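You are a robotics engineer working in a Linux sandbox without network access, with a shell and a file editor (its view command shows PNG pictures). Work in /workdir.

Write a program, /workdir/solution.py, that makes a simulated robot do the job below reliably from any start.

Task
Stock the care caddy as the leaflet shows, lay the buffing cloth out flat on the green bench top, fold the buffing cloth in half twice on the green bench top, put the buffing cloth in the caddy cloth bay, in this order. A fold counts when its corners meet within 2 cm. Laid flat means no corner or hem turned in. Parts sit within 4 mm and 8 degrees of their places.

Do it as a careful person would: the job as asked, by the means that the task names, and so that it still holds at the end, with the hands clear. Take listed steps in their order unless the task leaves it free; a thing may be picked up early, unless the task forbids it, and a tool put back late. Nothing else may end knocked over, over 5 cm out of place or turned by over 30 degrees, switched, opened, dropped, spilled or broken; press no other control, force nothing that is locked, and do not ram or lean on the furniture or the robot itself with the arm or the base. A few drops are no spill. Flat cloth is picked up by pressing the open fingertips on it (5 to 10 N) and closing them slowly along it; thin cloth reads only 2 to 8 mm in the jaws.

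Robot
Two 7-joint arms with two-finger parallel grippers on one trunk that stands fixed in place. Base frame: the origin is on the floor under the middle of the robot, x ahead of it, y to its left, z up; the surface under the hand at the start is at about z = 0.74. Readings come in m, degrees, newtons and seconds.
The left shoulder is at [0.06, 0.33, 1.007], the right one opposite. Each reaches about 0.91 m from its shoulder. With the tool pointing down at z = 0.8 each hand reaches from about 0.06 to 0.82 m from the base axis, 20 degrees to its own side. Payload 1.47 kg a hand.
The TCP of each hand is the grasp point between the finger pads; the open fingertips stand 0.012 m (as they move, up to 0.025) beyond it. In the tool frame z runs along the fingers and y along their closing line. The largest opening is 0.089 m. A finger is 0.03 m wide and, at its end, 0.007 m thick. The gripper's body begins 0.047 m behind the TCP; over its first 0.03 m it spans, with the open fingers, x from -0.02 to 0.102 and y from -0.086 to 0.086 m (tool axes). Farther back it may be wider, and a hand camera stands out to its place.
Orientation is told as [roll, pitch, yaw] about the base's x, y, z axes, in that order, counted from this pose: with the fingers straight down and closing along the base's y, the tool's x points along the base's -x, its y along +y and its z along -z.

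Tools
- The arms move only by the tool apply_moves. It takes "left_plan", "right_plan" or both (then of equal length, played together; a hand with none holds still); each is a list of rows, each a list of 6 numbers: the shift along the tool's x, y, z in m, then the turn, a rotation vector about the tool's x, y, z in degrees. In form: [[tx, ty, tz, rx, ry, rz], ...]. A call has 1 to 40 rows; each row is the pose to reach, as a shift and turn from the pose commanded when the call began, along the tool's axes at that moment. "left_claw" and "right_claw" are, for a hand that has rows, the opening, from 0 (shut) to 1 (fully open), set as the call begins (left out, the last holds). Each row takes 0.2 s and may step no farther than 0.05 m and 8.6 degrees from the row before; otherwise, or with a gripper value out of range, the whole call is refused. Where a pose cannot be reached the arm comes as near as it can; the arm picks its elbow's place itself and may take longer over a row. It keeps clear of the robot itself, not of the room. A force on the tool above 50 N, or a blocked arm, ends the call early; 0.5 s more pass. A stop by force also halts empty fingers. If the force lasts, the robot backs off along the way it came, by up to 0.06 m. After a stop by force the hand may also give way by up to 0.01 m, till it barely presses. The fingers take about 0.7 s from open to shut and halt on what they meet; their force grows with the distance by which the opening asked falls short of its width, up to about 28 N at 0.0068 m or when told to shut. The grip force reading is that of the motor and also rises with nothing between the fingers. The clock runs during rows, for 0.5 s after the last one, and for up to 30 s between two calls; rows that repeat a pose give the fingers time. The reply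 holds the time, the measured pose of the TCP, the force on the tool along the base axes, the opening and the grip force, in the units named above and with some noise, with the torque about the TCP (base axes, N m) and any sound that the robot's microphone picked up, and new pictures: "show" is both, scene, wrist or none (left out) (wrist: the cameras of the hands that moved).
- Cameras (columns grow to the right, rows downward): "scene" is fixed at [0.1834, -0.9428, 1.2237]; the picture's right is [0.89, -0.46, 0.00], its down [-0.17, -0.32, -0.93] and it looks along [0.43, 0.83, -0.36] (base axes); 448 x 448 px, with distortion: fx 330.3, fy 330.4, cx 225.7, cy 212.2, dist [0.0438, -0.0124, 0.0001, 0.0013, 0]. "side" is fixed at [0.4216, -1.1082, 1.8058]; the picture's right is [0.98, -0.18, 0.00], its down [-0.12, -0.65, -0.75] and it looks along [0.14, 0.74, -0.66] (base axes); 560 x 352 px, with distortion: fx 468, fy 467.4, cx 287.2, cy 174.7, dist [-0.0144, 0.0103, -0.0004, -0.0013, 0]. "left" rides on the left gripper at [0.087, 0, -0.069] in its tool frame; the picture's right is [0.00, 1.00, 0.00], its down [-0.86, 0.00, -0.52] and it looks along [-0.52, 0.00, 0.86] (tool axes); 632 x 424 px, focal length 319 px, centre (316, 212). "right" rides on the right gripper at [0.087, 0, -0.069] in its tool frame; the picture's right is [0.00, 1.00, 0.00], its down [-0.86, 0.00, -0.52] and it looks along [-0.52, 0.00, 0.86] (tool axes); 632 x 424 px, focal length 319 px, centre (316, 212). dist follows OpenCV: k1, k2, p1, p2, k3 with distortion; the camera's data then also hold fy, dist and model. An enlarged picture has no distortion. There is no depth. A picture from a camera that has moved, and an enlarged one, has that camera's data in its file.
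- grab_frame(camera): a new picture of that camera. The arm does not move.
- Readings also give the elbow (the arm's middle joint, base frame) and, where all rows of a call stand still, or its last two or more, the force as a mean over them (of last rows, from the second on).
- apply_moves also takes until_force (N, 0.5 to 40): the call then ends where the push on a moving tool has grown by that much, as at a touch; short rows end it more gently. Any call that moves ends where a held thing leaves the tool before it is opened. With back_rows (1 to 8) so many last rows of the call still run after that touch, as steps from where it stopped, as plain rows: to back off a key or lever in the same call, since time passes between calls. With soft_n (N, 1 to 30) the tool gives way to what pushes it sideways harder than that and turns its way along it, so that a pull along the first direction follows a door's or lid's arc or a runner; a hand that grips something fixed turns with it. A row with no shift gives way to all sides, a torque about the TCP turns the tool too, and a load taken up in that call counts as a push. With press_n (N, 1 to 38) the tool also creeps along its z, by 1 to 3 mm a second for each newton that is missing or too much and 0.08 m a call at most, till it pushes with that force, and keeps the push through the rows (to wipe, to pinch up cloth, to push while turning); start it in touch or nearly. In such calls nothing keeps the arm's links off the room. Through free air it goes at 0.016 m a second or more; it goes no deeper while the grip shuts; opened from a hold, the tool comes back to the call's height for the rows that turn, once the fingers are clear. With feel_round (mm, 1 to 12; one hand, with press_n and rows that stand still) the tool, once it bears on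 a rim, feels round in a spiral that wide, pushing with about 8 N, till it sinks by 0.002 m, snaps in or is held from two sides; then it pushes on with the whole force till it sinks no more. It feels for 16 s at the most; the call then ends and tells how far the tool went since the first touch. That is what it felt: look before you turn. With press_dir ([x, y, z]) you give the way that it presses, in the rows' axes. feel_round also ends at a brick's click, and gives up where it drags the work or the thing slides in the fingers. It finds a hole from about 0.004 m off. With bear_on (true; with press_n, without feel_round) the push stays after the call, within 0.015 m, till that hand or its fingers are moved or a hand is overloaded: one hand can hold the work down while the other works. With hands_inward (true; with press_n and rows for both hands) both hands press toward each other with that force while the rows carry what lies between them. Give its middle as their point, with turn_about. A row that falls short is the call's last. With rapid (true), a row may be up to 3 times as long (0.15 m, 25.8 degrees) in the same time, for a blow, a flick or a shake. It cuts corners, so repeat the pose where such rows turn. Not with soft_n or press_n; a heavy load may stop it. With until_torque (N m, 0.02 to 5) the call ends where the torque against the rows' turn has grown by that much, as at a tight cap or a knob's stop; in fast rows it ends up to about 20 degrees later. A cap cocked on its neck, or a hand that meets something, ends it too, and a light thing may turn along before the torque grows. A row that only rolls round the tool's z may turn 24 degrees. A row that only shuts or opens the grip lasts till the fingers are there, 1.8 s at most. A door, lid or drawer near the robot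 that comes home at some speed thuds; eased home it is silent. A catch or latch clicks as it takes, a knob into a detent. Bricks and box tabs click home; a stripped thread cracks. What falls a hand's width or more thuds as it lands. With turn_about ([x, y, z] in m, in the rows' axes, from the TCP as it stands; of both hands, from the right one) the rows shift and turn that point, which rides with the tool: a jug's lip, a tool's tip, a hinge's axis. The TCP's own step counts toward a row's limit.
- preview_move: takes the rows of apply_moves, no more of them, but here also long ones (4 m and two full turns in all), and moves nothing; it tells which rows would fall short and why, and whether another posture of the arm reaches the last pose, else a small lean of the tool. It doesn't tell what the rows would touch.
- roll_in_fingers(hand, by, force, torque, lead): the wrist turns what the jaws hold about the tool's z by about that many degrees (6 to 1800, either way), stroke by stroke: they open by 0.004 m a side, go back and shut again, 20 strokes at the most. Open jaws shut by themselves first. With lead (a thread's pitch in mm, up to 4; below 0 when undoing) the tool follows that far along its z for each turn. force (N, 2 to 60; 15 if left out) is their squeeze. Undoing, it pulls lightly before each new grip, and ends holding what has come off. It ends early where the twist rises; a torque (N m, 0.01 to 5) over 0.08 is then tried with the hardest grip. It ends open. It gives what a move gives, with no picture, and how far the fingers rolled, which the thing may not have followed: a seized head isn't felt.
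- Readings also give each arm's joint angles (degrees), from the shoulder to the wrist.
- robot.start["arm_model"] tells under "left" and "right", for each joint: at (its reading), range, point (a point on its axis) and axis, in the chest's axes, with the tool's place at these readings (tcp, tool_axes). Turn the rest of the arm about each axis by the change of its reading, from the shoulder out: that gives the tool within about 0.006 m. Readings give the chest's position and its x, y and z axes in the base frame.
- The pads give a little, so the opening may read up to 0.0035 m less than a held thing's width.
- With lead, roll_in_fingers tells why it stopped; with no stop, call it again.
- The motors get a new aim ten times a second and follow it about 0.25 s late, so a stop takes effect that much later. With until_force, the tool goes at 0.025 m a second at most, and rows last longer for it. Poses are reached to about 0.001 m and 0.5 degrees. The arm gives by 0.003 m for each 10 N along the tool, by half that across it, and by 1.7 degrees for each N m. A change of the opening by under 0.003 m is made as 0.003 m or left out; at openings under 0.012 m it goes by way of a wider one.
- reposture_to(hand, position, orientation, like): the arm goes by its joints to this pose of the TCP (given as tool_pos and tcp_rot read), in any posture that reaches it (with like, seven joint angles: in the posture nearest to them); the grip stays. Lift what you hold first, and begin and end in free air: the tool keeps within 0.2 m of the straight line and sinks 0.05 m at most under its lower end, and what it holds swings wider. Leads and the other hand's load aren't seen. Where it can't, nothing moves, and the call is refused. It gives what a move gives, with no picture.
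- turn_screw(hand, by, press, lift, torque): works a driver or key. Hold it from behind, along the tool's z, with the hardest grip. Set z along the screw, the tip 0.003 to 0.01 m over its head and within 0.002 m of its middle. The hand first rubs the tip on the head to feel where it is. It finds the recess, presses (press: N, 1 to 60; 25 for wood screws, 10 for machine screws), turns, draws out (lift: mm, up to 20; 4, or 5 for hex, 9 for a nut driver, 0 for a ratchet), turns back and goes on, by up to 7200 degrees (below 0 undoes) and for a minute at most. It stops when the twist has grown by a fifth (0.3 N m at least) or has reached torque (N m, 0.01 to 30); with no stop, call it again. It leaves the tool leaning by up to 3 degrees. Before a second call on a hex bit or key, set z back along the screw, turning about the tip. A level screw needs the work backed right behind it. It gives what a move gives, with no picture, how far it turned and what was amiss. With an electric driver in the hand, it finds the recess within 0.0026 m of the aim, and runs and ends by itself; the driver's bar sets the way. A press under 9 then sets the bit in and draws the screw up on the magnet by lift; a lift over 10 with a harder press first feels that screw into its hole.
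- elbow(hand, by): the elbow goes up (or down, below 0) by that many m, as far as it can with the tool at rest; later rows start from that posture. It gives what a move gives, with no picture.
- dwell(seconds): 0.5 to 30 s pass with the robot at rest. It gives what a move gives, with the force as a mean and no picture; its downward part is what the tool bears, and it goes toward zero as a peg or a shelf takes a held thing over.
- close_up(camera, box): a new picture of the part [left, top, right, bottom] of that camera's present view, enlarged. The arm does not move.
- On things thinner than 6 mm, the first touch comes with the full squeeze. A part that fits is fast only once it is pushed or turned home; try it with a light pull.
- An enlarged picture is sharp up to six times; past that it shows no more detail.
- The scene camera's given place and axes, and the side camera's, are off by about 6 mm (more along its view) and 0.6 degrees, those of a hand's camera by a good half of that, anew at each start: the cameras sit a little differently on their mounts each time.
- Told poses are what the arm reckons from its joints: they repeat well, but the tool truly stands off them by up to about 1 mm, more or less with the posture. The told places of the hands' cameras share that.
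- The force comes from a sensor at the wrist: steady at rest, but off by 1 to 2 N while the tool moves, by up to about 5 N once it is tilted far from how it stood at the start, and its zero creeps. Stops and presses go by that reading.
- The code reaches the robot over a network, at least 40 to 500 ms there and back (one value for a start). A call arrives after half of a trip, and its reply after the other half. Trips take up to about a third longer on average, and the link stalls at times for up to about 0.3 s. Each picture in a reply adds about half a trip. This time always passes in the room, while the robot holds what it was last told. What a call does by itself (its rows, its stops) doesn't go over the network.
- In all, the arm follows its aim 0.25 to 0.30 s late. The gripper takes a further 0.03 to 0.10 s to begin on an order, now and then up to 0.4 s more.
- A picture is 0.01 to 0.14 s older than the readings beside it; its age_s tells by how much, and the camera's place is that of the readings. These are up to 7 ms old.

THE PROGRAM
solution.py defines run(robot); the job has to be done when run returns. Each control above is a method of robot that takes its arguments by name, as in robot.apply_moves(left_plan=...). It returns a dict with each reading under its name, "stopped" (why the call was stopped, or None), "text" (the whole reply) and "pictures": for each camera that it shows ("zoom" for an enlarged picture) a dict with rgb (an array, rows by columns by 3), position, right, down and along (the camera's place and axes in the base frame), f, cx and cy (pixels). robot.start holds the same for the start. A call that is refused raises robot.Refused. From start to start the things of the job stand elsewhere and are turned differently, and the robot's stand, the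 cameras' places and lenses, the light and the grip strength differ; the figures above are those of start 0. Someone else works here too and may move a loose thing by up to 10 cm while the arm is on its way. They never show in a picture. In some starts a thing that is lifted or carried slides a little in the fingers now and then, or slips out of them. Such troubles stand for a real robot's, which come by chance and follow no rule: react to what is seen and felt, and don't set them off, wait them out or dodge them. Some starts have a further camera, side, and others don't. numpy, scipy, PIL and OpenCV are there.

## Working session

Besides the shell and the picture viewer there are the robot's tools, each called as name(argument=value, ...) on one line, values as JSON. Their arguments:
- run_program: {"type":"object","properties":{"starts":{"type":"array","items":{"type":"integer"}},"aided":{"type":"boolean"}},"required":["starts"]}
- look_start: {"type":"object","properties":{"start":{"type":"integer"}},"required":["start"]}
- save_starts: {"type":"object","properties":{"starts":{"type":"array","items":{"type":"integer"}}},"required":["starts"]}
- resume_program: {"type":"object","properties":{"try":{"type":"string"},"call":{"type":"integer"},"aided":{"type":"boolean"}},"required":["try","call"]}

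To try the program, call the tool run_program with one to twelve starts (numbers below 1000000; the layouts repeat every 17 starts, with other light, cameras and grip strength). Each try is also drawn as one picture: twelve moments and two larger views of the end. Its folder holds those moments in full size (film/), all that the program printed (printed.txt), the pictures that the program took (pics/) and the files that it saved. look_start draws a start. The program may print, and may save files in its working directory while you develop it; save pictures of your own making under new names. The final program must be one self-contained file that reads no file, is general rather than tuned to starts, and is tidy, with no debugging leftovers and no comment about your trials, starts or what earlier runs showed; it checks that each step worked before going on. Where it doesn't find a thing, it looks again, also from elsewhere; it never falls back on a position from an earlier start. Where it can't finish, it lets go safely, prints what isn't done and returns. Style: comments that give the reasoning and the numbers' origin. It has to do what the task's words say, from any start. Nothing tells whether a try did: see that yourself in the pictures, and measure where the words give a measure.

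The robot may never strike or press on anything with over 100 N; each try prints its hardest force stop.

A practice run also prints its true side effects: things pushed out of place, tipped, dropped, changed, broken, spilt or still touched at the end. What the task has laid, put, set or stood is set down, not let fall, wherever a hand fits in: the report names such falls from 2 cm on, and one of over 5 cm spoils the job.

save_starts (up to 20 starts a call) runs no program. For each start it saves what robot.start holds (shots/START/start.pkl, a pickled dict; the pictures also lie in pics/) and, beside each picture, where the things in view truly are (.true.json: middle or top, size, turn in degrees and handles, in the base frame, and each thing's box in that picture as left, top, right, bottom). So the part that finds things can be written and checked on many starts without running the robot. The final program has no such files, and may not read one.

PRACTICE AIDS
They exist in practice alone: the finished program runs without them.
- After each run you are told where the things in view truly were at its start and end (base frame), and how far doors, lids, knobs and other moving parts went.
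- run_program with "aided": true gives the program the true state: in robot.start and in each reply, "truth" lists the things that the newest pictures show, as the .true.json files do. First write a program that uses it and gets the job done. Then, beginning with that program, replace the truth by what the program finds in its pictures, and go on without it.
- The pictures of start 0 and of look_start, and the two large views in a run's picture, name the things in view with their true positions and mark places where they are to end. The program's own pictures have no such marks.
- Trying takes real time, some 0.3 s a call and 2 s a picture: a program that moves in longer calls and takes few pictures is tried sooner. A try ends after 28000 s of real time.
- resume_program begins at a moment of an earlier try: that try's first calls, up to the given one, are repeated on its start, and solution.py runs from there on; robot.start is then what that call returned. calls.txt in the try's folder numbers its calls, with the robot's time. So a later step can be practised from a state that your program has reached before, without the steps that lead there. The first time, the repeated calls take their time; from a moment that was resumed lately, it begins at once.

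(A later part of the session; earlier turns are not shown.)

View /workdir/v/a.png

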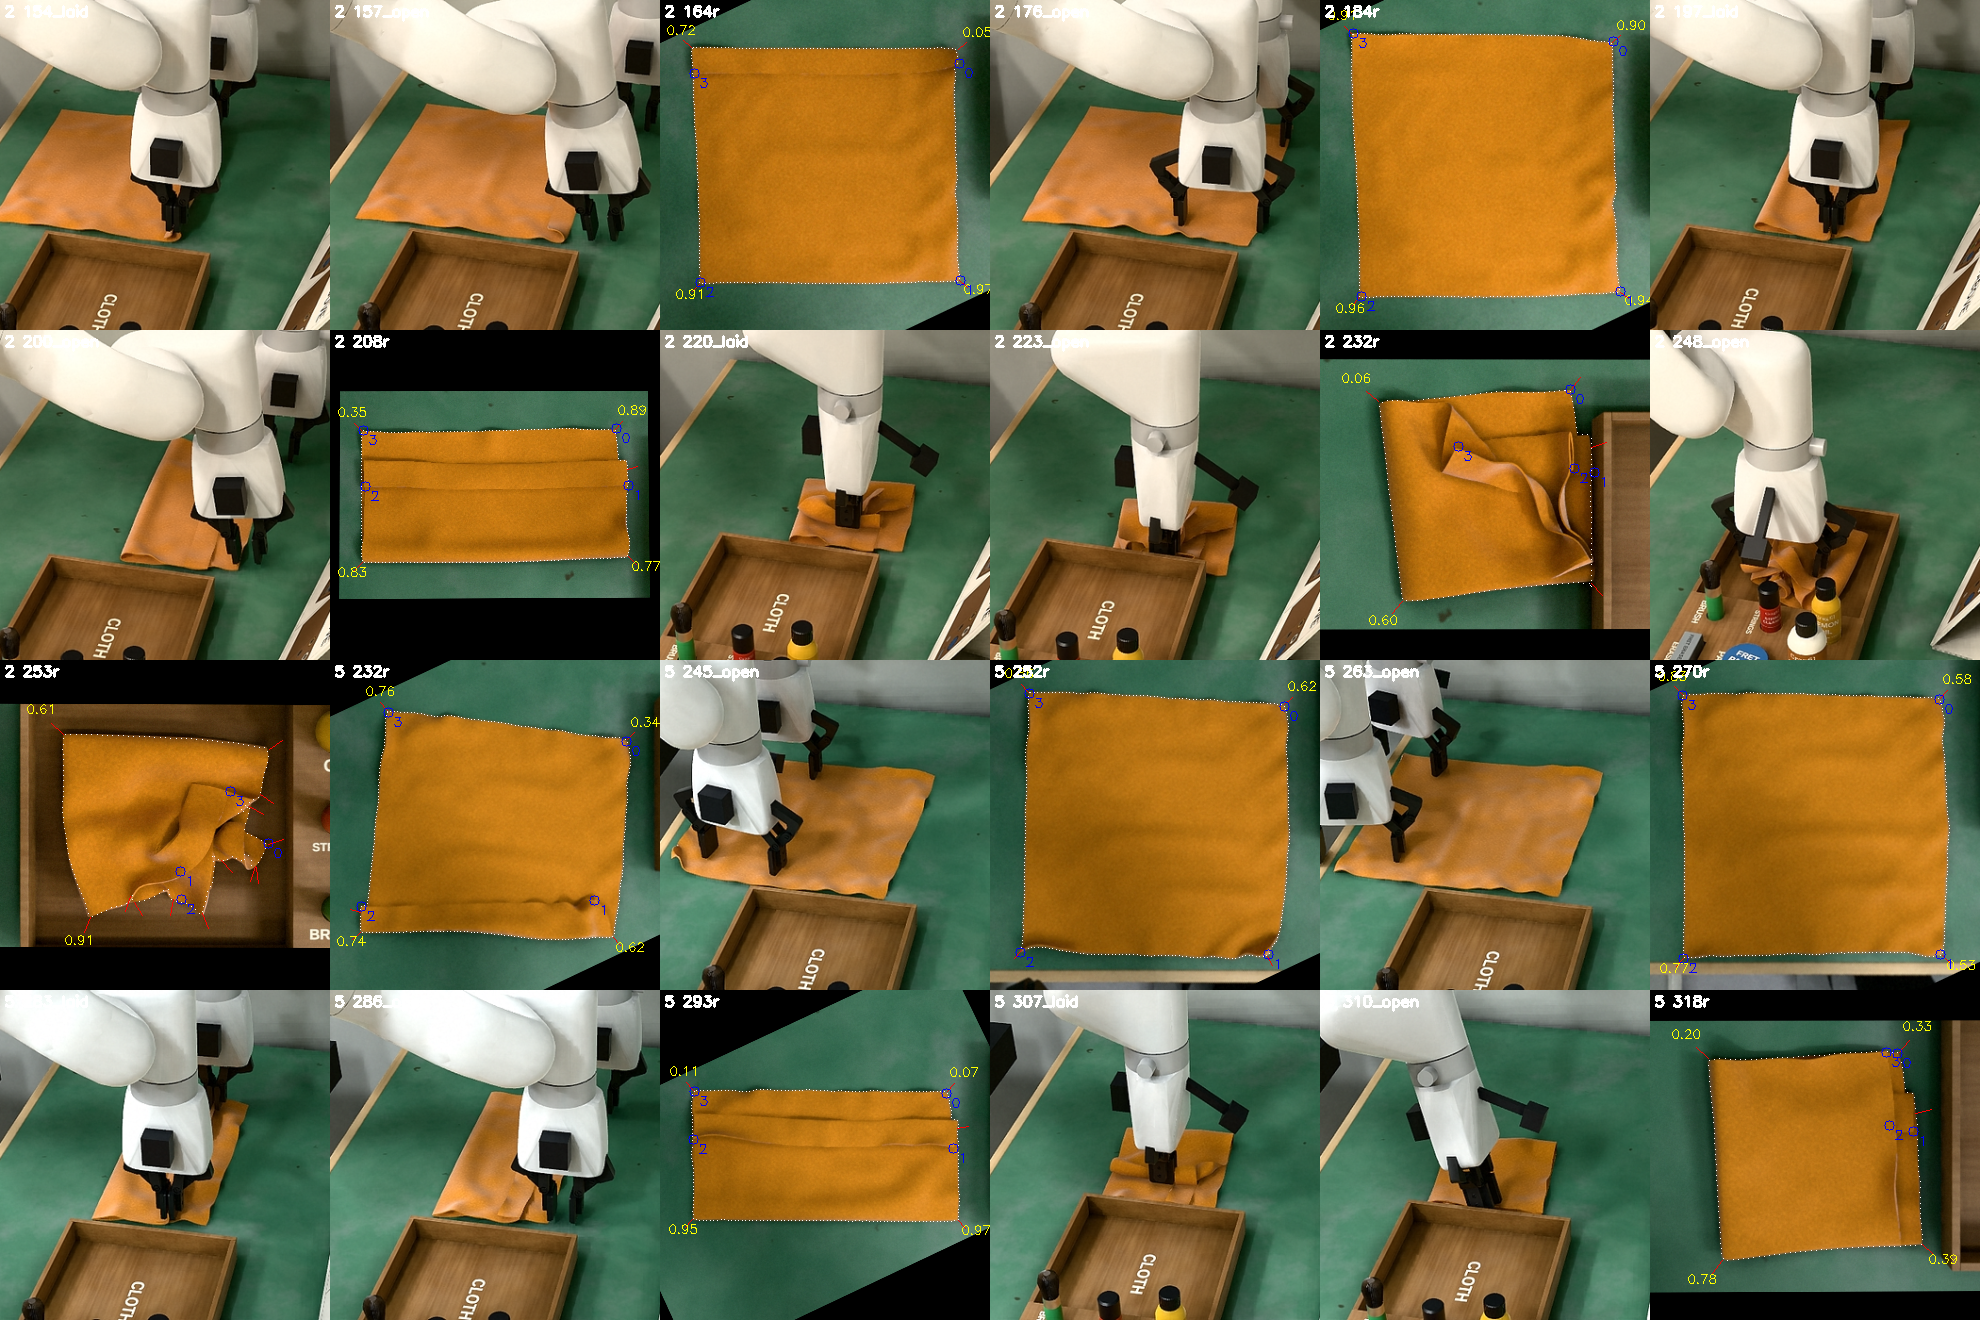

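```bash
cd /workdir && for s in 0 3 4 5 7 10 12 13 15; do echo == $s; grep -A40 -m1 ' fold ' runs/048_start$s/log.txt | awk '/ trail /{exit}1' | cut -c1-200 | sed 's/whole=True//; s/mid \[[^]]*\]//' | head -24; done
```

```text
== 0
#296 t=607 fold [0, 2]
#310 t=637 shut r[350, 27, 742] yaw271 ln0 sw-2 F[-2.1, 0.5, 6.9] w3.2 l[338, 275, 742] yaw271 ln0 sw-33 F[-1.8, -0.9, 7.2] w2.8
#311 t=641 laid r[546, 22, 748] yaw270 ln0 sw-2 F[-0.6, 0.4, -0.1] w2.8 l[546, 277, 750] yaw270 ln0 sw-37 F[-0.1, -1.2, 0.6] w2.8
#322 t=658 LOOK folds=1 open=0.52  sides [147, 303, 158, 292] stray 9  truth [[664, 11, 741], [587, 13, 765], [616, 292, 758], [625, 292, 759]] 0.52 0.765
#323 t=665 fold [95, 1]
#335 t=689 shut l[584, 29, 742] yaw185 ln0 sw-27 F[0.3, -2.0, 5.1] w3.2
#345 t=706 LOOK folds=1 open=0.51  sides [146, 293, 158, 289] stray 10  truth [[664, 26, 741], [577, 43, 750], [613, 307, 758], [623, 306, 759]] 0.51 0.762
#347 t=713 fold [-84, 1]
#358 t=733 shut l[565, 272, 742] yaw186 ln1 sw-30 F[0.0, 0.5, 5.8] w10.8
#359 t=737 laid l[584, 53, 750] yaw186 ln0 sw-34 F[0.4, 0.4, 0.8] w10.8
#371 t=756 LOOK folds=2 open=0.26  sides [155, 145, 157, 146] stray 5  truth [[667, -34, 741], [580, -12, 747], [648, -14, 745], [637, -21, 752]] 0.28 0.774
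#371 t=756 away [180, 0]
#380 t=778 shut r[589, 24, 744] yaw180 ln0 sw-0 F[-0.6, -0.1, 9.0] w8.0
#392 t=801 LOOK folds=2 open=0.19  sides [130, 133, 107, 153] stray 8  truth [[536, -213, 747], [503, -130, 759], [481, -195, 758], [485, -187, 763]] 0.21 0.788
== 3
#395 t=831 fold [4, 2]
#406 t=854 shut r[384, 67, 742] yaw274 ln0 sw-1 F[-2.6, -0.5, 7.0] w2.9 l[376, 317, 742] yaw274 ln0 sw-39 F[-0.8, -1.0, 5.6] w2.3
#407 t=858 laid r[584, 78, 748] yaw274 ln0 sw-1 F[-1.2, 1.0, 0.4] w2.9 l[573, 330, 749] yaw274 ln0 sw-45 F[-0.3, -1.5, 0.8] w2.3
#418 t=875 LOOK folds=1 open=0.48  sides [302, 146, 285, 140] stray 8  truth [[596, 69, 756], [651, 67, 741], [680, 341, 741], [607, 350, 744]] 0.49 0.759
#419 t=880 fold [-96, 1]
#429 t=897 shut l[605, 325, 744] yaw174 ln0 sw-37 F[0.7, -0.1, 3.9] w2.3
#439 t=913 LOOK folds=1 open=0.48  sides [301, 147, 278, 141] stray 10  truth [[596, 53, 758], [652, 51, 741], [673, 325, 741], [604, 331, 745]] 0.49 0.758
#441 t=921 wipe [574, 285, 14]
#460 t=953 LOOK folds=1 open=0.48  sides [294, 138, 286, 148] stray 7  truth [[593, 63, 753], [653, 53, 741], [687, 335, 741], [672, 333, 766]] 0.49 0.766
#461 t=958 fold [-96, 1]
#471 t=975 shut l[612, 312, 742] yaw174 ln0 sw-37 F[0.0, 1.0, 4.9] w5.7
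#472 t=980 laid l[586, 91, 749] yaw174 ln0 sw-37 F[0.0, 0.3, 0.6] w5.7
#482 t=994 LOOK folds=2 open=0.25  sides [151, 146, 145, 148] stray 3  truth [[601, 42, 751], [655, 35, 741], [648, 45, 757], [655, 50, 743]] 0.26 0.76
#482 t=994 away [180, 0]
#491 t=1016 shut r[589, 100, 747] yaw176 ln1 sw-1 F[-0.5, 0.8, 10.2] w9.6
#503 t=1038 LOOK folds=2 open=0.12  sides [151, 85, 142, 57] stray 8  truth [[480, -166, 748], [519, -214, 750], [468, -198, 761], [496, -204, 747]] 0.17 0.787
== 4
#357 t=694 fold [-2, 2]
#368 t=717 shut r[409, 45, 742] yaw268 ln0 sw-1 F[-1.1, 0.1, 5.8] w2.3 l[411, 295, 742] yaw268 ln1 sw-47 F[-0.5, 0.3, 5.0] w2.9
#369 t=722 laid r[612, 35, 747] yaw268 ln0 sw-0 F[0.5, -0.1, 0.8] w2.3 l[611, 288, 748] yaw268 ln1 sw-52 F[0.3, 0.0, 0.4] w2.9
#383 t=742 LOOK folds=1 open=0.48 whole=False sides [150, 302, 139, 283] stray 24  truth [[681, 31, 759], [654, 290, 765], [694, 315, 747], [704, 33, 741]] 0.5 0.767
#384 t=749 wipe [641, 267, 23]
#404 t=782 LOOK folds=1 open=0.48 whole=False sides [301, 137, 289, 150] stray 26  truth [[676, 29, 759], [716, 311, 746], [715, 317, 745], [700, 29, 741]] 0.49 0.765
#404 t=782 wipe [597, 172, 176]
#420 t=810 LOOK folds=1 open=0.50  sides [147, 289, 149, 291] stray 3  truth [[617, 38, 757], [637, 318, 746], [639, 328, 745], [643, 34, 741]] 0.5 0.76
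#421 t=816 fold [-89, 1]
#431 t=832 shut l[568, 290, 742] yaw181 ln0 sw-38 F[-0.3, 1.6, 5.2] w5.2
#432 t=837 laid l[567, 68, 749] yaw181 ln0 sw-41 F[0.1, 0.8, 1.9] w5.2
#443 t=854 LOOK folds=2 open=0.26  sides [150, 149, 150, 150] stray 6  truth [[623, 23, 756], [610, 45, 743], [639, 39, 763], [645, 21, 741]] 0.27 0.774
#443 t=854 away [-180, 0]
#452 t=875 shut r[573, 79, 744] yaw181 ln1 sw-0 F[0.3, -1.2, 10.4] w10.8
#464 t=897 LOOK folds=2 open=0.18  sides [102, 146, 119, 141] stray 7  truth [[486, -192, 747], [491, -178, 750], [478, -208, 763], [529, -198, 747]] 0.19 0.795
== 5
#270 t=434 fold [1, 2]
#281 t=452 shut r[343, 79, 742] yaw271 ln0 sw-1 F[-1.7, 0.3, 6.4] w2.8 l[337, 332, 742] yaw271 ln0 sw-38 F[-1.5, -0.3, 6.7] w2.3
#282 t=456 laid r[538, 78, 749] yaw271 ln0 sw-1 F[-0.3, 0.3, 1.8] w3.2 l[543, 332, 750] yaw271 ln0 sw-42 F[-0.2, -0.2, 0.2] w2.3
#293 t=470 LOOK folds=1 open=0.50  sides [299, 146, 296, 146] stray 10  truth [[585, 69, 741], [523, 64, 749], [532, 350, 757], [587, 354, 741]] 0.5 0.757
#294 t=474 fold [-90, 1]
#305 t=490 shut l[517, 320, 742] yaw180 ln1 sw-30 F[0.1, 1.2, 5.7] w6.0
#306 t=494 laid l[511, 92, 748] yaw179 ln1 sw-34 F[0.1, 0.1, 0.9] w6.0
#318 t=509 LOOK folds=2 open=0.25  sides [148, 151, 145, 152] stray 10  truth [[588, 47, 741], [529, 36, 745], [534, 54, 747], [589, 56, 744]] 0.26 0.764
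#318 t=509 away [180, 0]
#327 t=527 shut r[516, 94, 746] yaw184 ln1 sw-3 F[-1.2, -0.3, 10.9] w10.8
#339 t=547 LOOK folds=2 open=0.17  sides [149, 110, 141, 95] stray 17  truth [[518, -149, 747], [491, -106, 748], [490, -111, 756], [482, -159, 774]] 0.18 0.781
== 7
#360 t=683 fold [-2, 2]
#370 t=704 shut r[404, 147, 742] yaw269 ln1 sw-2 F[-0.4, 0.7, 6.9] w3.3 l[405, 398, 742] yaw268 ln0 sw-43 F[-0.9, 0.9, 7.2] w3.0
#371 t=708 laid r[605, 146, 749] yaw269 ln9 sw-2 F[0.2, 0.2, 0.3] w3.3 l[607, 387, 748] yaw268 ln0 sw-50 F[-0.2, 0.1, -0.5] w3.0
#382 t=725 LOOK folds=1 open=0.49  sides [302, 145, 282, 147] stray 4  truth [[705, 413, 744], [702, 130, 750], [666, 140, 762], [676, 400, 764]] 0.49 0.764
#383 t=731 fold [-91, 1]
#394 t=750 shut l[634, 383, 743] yaw179 ln0 sw-29 F[-1.9, 0.6, 6.2] w5.9
#395 t=754 laid l[627, 159, 750] yaw179 ln0 sw-27 F[-0.4, 0.5, 1.0] w5.9
#407 t=773 LOOK folds=2 open=0.25  sides [155, 144, 146, 148] stray 3  truth [[698, 102, 746], [704, 90, 747], [645, 94, 754], [668, 126, 745]] 0.26 0.767
#408 t=779 away [-180, 1]
#416 t=798 shut l[636, 146, 748] yaw177 ln1 sw-37 F[0.1, -0.3, 10.2] w10.7
#431 t=829 LOOK folds=2 open=0.14  sides [142, 88, 147, 83] stray 18  truth [[483, -86, 747], [524, -94, 747], [504, -43, 748], [514, -72, 765]] 0.18 0.791
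== 10
#478 t=939 fold [9, 2]
#489 t=959 shut r[528, 40, 741] yaw279 ln0 sw-1 F[-1.5, -1.1, 7.5] w2.7 l[494, 285, 742] yaw279 ln0 sw-29 F[-1.6, -0.4, 6.9] w2.7
#490 t=964 laid r[722, 75, 752] yaw280 ln20 sw-1 F[-0.3, -0.9, 2.2] w2.7 l[689, 316, 748] yaw279 ln0 sw-41 F[0.0, 0.4, 0.6] w2.7
#502 t=980 LOOK folds=1 open=0.48  sides [300, 147, 283, 139] stray 15  truth [[768, 64, 744], [725, 333, 746], [815, 342, 741], [803, 70, 749]] 0.49 0.758
#503 t=985 fold [-88, 1]
#513 t=1001 shut l[730, 316, 743] yaw182 ln0 sw-27 F[-0.3, 1.3, 4.4] w5.1
#514 t=1005 laid l[736, 93, 750] yaw182 ln0 sw-26 F[0.2, 0.8, 2.7] w5.1
#529 t=1026 LOOK folds=2 open=0.32 whole=False sides [232, 148, 120, 239] stray 71  truth [[781, 20, 744], [743, 19, 754], [859, 164, 745], [821, 33, 749]] 0.33 0.774
#530 t=1031 wipe [761, 85, -122]
Traceback (most recent call last):
  File "solution.py", line 2457, in run
    Cloth(b).stow(); print('DONE')
    ~~~~~~~~~~~~~^^
  File "solution.py", line 2344, in stow
    raise Failed("the cloth is not folded and in its bay")
<run_path>.Failed: the cloth is not folded and in its bay

rt 1433 1055.7 []
== 12
#261 t=500 fold [178, 2]
#273 t=524 shut r[583, 248, 749] yaw268 ln30 sw-16 F[1.5, -1.1, 6.9] w2.4 l[580, 488, 741] yaw268 ln1 sw-43 F[2.4, 0.5, 6.8] w2.4
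#274 t=528 laid r[376, 241, 750] yaw269 ln0 sw-2 F[0.9, 1.9, 4.8] w2.9 l[372, 488, 748] yaw268 ln1 sw-32 F[0.7, -1.1, -0.7] w2.4
#285 t=544 LOOK folds=1 open=0.49  sides [291, 148, 297, 142] stray 9  truth [[317, 216, 762], [253, 233, 736], [306, 515, 741], [353, 495, 749]] 0.5 0.767
#286 t=549 fold [-99, 1]
#297 t=564 shut l[373, 472, 743] yaw171 ln0 sw-36 F[0.4, 1.3, 5.1] w3.3
#309 t=581 LOOK folds=1 open=0.50  sides [290, 147, 299, 147] stray 11  truth [[313, 197, 762], [250, 215, 735], [309, 498, 741], [345, 475, 758]] 0.5 0.765
#310 t=586 fold [-100, 1]
#319 t=598 shut l[373, 454, 742] yaw170 ln0 sw-33 F[0.9, 0.8, 4.9] w2.4
#330 t=614 LOOK folds=1 open=0.49  sides [289, 148, 294, 145] stray 12  truth [[312, 185, 762], [249, 203, 735], [307, 486, 741], [342, 460, 759]] 0.5 0.765
#331 t=618 fold [-100, 1]
#340 t=631 shut l[371, 441, 742] yaw170 ln0 sw-31 F[0.1, 0.4, 4.9] w2.0
#350 t=645 LOOK folds=1 open=0.49  sides [289, 147, 290, 147] stray 12  truth [[311, 185, 762], [250, 203, 735], [308, 483, 741], [347, 459, 756]] 0.49 0.765
#351 t=649 fold [-100, 1]
#360 t=662 shut l[372, 436, 742] yaw170 ln1 sw-27 F[0.9, 1.0, 5.0] w3.3
#370 t=677 LOOK folds=1 open=0.49  sides [286, 146, 291, 148] stray 13  truth [[311, 185, 762], [250, 203, 735], [316, 483, 741], [347, 459, 757]] 0.49 0.765
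#371 t=681 fold [-101, 1]
#380 t=694 shut l[374, 435, 742] yaw170 ln0 sw-22 F[0.7, 0.9, 5.3] w3.3
#391 t=710 LOOK folds=1 open=0.47  sides [268, 145, 286, 151] stray 15  truth [[311, 186, 762], [249, 204, 735], [310, 468, 741], [334, 450, 764]] 0.47 0.765
#392 t=715 wipe [379, 419, 175]
#412 t=745 LOOK folds=1 open=0.49  sides [278, 147, 291, 150] stray 7  truth [[315, 180, 762], [251, 193, 735], [278, 467, 741], [282, 451, 759]] 0.49 0.77
#413 t=751 wipe [351, 426, -171]
#432 t=781 LOOK folds=1 open=0.49  sides [296, 141, 290, 147] stray 10  truth [[279, 171, 755], [253, 181, 734], [262, 471, 741], [260, 454, 755]] 0.5 0.757
#433 t=785 fold [-89, 1]
== 13
#229 t=400 fold [168, 2]
#241 t=422 shut r[608, 109, 742] yaw257 ln0 sw-3 F[1.5, -0.7, 8.1] w2.5 l[658, 355, 742] yaw258 ln1 sw-41 F[1.4, 0.0, 6.5] w2.8
#242 t=426 laid r[399, 153, 746] yaw258 ln0 sw-4 F[0.4, 0.6, 0.1] w2.5 l[456, 400, 749] yaw257 ln0 sw-29 F[-0.2, -0.5, 1.3] w3.1
#253 t=441 LOOK folds=1 open=0.50  sides [291, 146, 296, 149] stray 7  truth [[412, 132, 753], [357, 143, 741], [413, 426, 741], [478, 411, 746]] 0.5 0.756
#254 t=446 fold [-103, 1]
#264 t=462 shut l[484, 381, 743] yaw167 ln0 sw-35 F[0.6, 1.4, 4.4] w3.1
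#273 t=475 LOOK folds=1 open=0.50  sides [286, 146, 294, 150] stray 7  truth [[409, 116, 754], [354, 126, 742], [410, 407, 741], [474, 381, 759]] 0.5 0.759
#275 t=482 fold [-103, 1]
#284 t=495 shut l[480, 359, 743] yaw167 ln0 sw-32 F[-0.1, 0.9, 4.1] w3.1
#294 t=510 LOOK folds=1 open=0.49  sides [281, 147, 294, 151] stray 9  truth [[406, 101, 753], [350, 113, 741], [408, 389, 741], [469, 365, 766]] 0.49 0.766
#295 t=514 fold [-104, 1]
#304 t=529 shut l[481, 342, 742] yaw166 ln0 sw-28 F[-0.9, 1.5, 4.9] w3.9
#315 t=544 LOOK folds=1 open=0.48  sides [283, 148, 287, 145] stray 9  truth [[406, 101, 753], [350, 113, 741], [418, 391, 741], [465, 364, 765]] 0.48 0.765
#316 t=550 fold [-105, 1]
#325 t=563 shut l[481, 339, 742] yaw166 ln0 sw-24 F[-0.3, 1.2, 5.0] w3.9
#336 t=579 LOOK folds=1 open=0.48  sides [283, 147, 284, 146] stray 11  truth [[406, 101, 753], [350, 113, 741], [417, 390, 741], [467, 362, 764]] 0.48 0.764
#337 t=583 fold [-105, 1]
#347 t=598 shut l[479, 338, 742] yaw166 ln0 sw-28 F[-0.6, 1.0, 5.2] w3.6
#358 t=613 LOOK folds=1 open=0.48  sides [283, 148, 282, 145] stray 11  truth [[406, 101, 753], [350, 113, 741], [419, 390, 741], [465, 362, 765]] 0.48 0.765
#359 t=618 fold [-105, 1]
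#369 t=633 shut l[480, 337, 742] yaw165 ln1 sw-27 F[0.5, 2.0, 6.5] w3.6
#380 t=648 LOOK folds=1 open=0.47  sides [283, 147, 278, 147] stray 13  truth [[406, 101, 753], [350, 113, 741], [417, 390, 741], [465, 360, 765]] 0.47 0.765
#380 t=648 wipe [472, 301, 117]
#395 t=670 LOOK folds=1 open=0.49  sides [290, 147, 290, 146] stray 7  truth [[346, 119, 739], [351, 111, 737], [409, 397, 741], [413, 392, 754]] 0.49 0.761
== 15
#426 t=718 fold [-175, 2]
#438 t=738 shut r[539, 103, 742] yaw275 ln1 sw-3 F[0.9, 1.1, 6.4] w2.0 l[520, 355, 741] yaw275 ln0 sw-30 F[1.7, -1.5, 7.0] w2.9
#439 t=742 laid r[330, 83, 747] yaw275 ln0 sw-4 F[-0.1, 1.3, 0.7] w2.0 l[311, 335, 749] yaw275 ln0 sw-29 F[-0.1, -1.4, 0.1] w2.9
#450 t=756 LOOK folds=1 open=0.47  sides [143, 287, 133, 299] stray 7  truth [[250, 58, 757], [241, 62, 741], [227, 349, 741], [219, 330, 740]] 0.47 0.763
#451 t=759 fold [-86, 1]
#460 t=772 shut l[281, 321, 744] yaw184 ln9 sw-18 F[0.0, 0.4, 5.8] w5.9
#461 t=776 laid l[303, 99, 751] yaw184 ln1 sw-28 F[-0.6, -0.2, 1.3] w5.9
#474 t=793 LOOK folds=2 open=0.27  sides [158, 145, 156, 158] stray 14  truth [[242, 17, 752], [242, 22, 741], [262, 42, 771], [233, 46, 761]] 0.28 0.771
#474 t=793 away [180, 0]
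#483 t=810 shut r[305, 88, 747] yaw188 ln0 sw-1 F[0.8, 0.2, 10.9] w8.8
#495 t=830 LOOK folds=2 open=0.15  sides [157, 93, 160, 64] stray 13  truth [[435, -20, 750], [485, -28, 747], [444, -35, 769], [439, -22, 771]] 0.18 0.788
```

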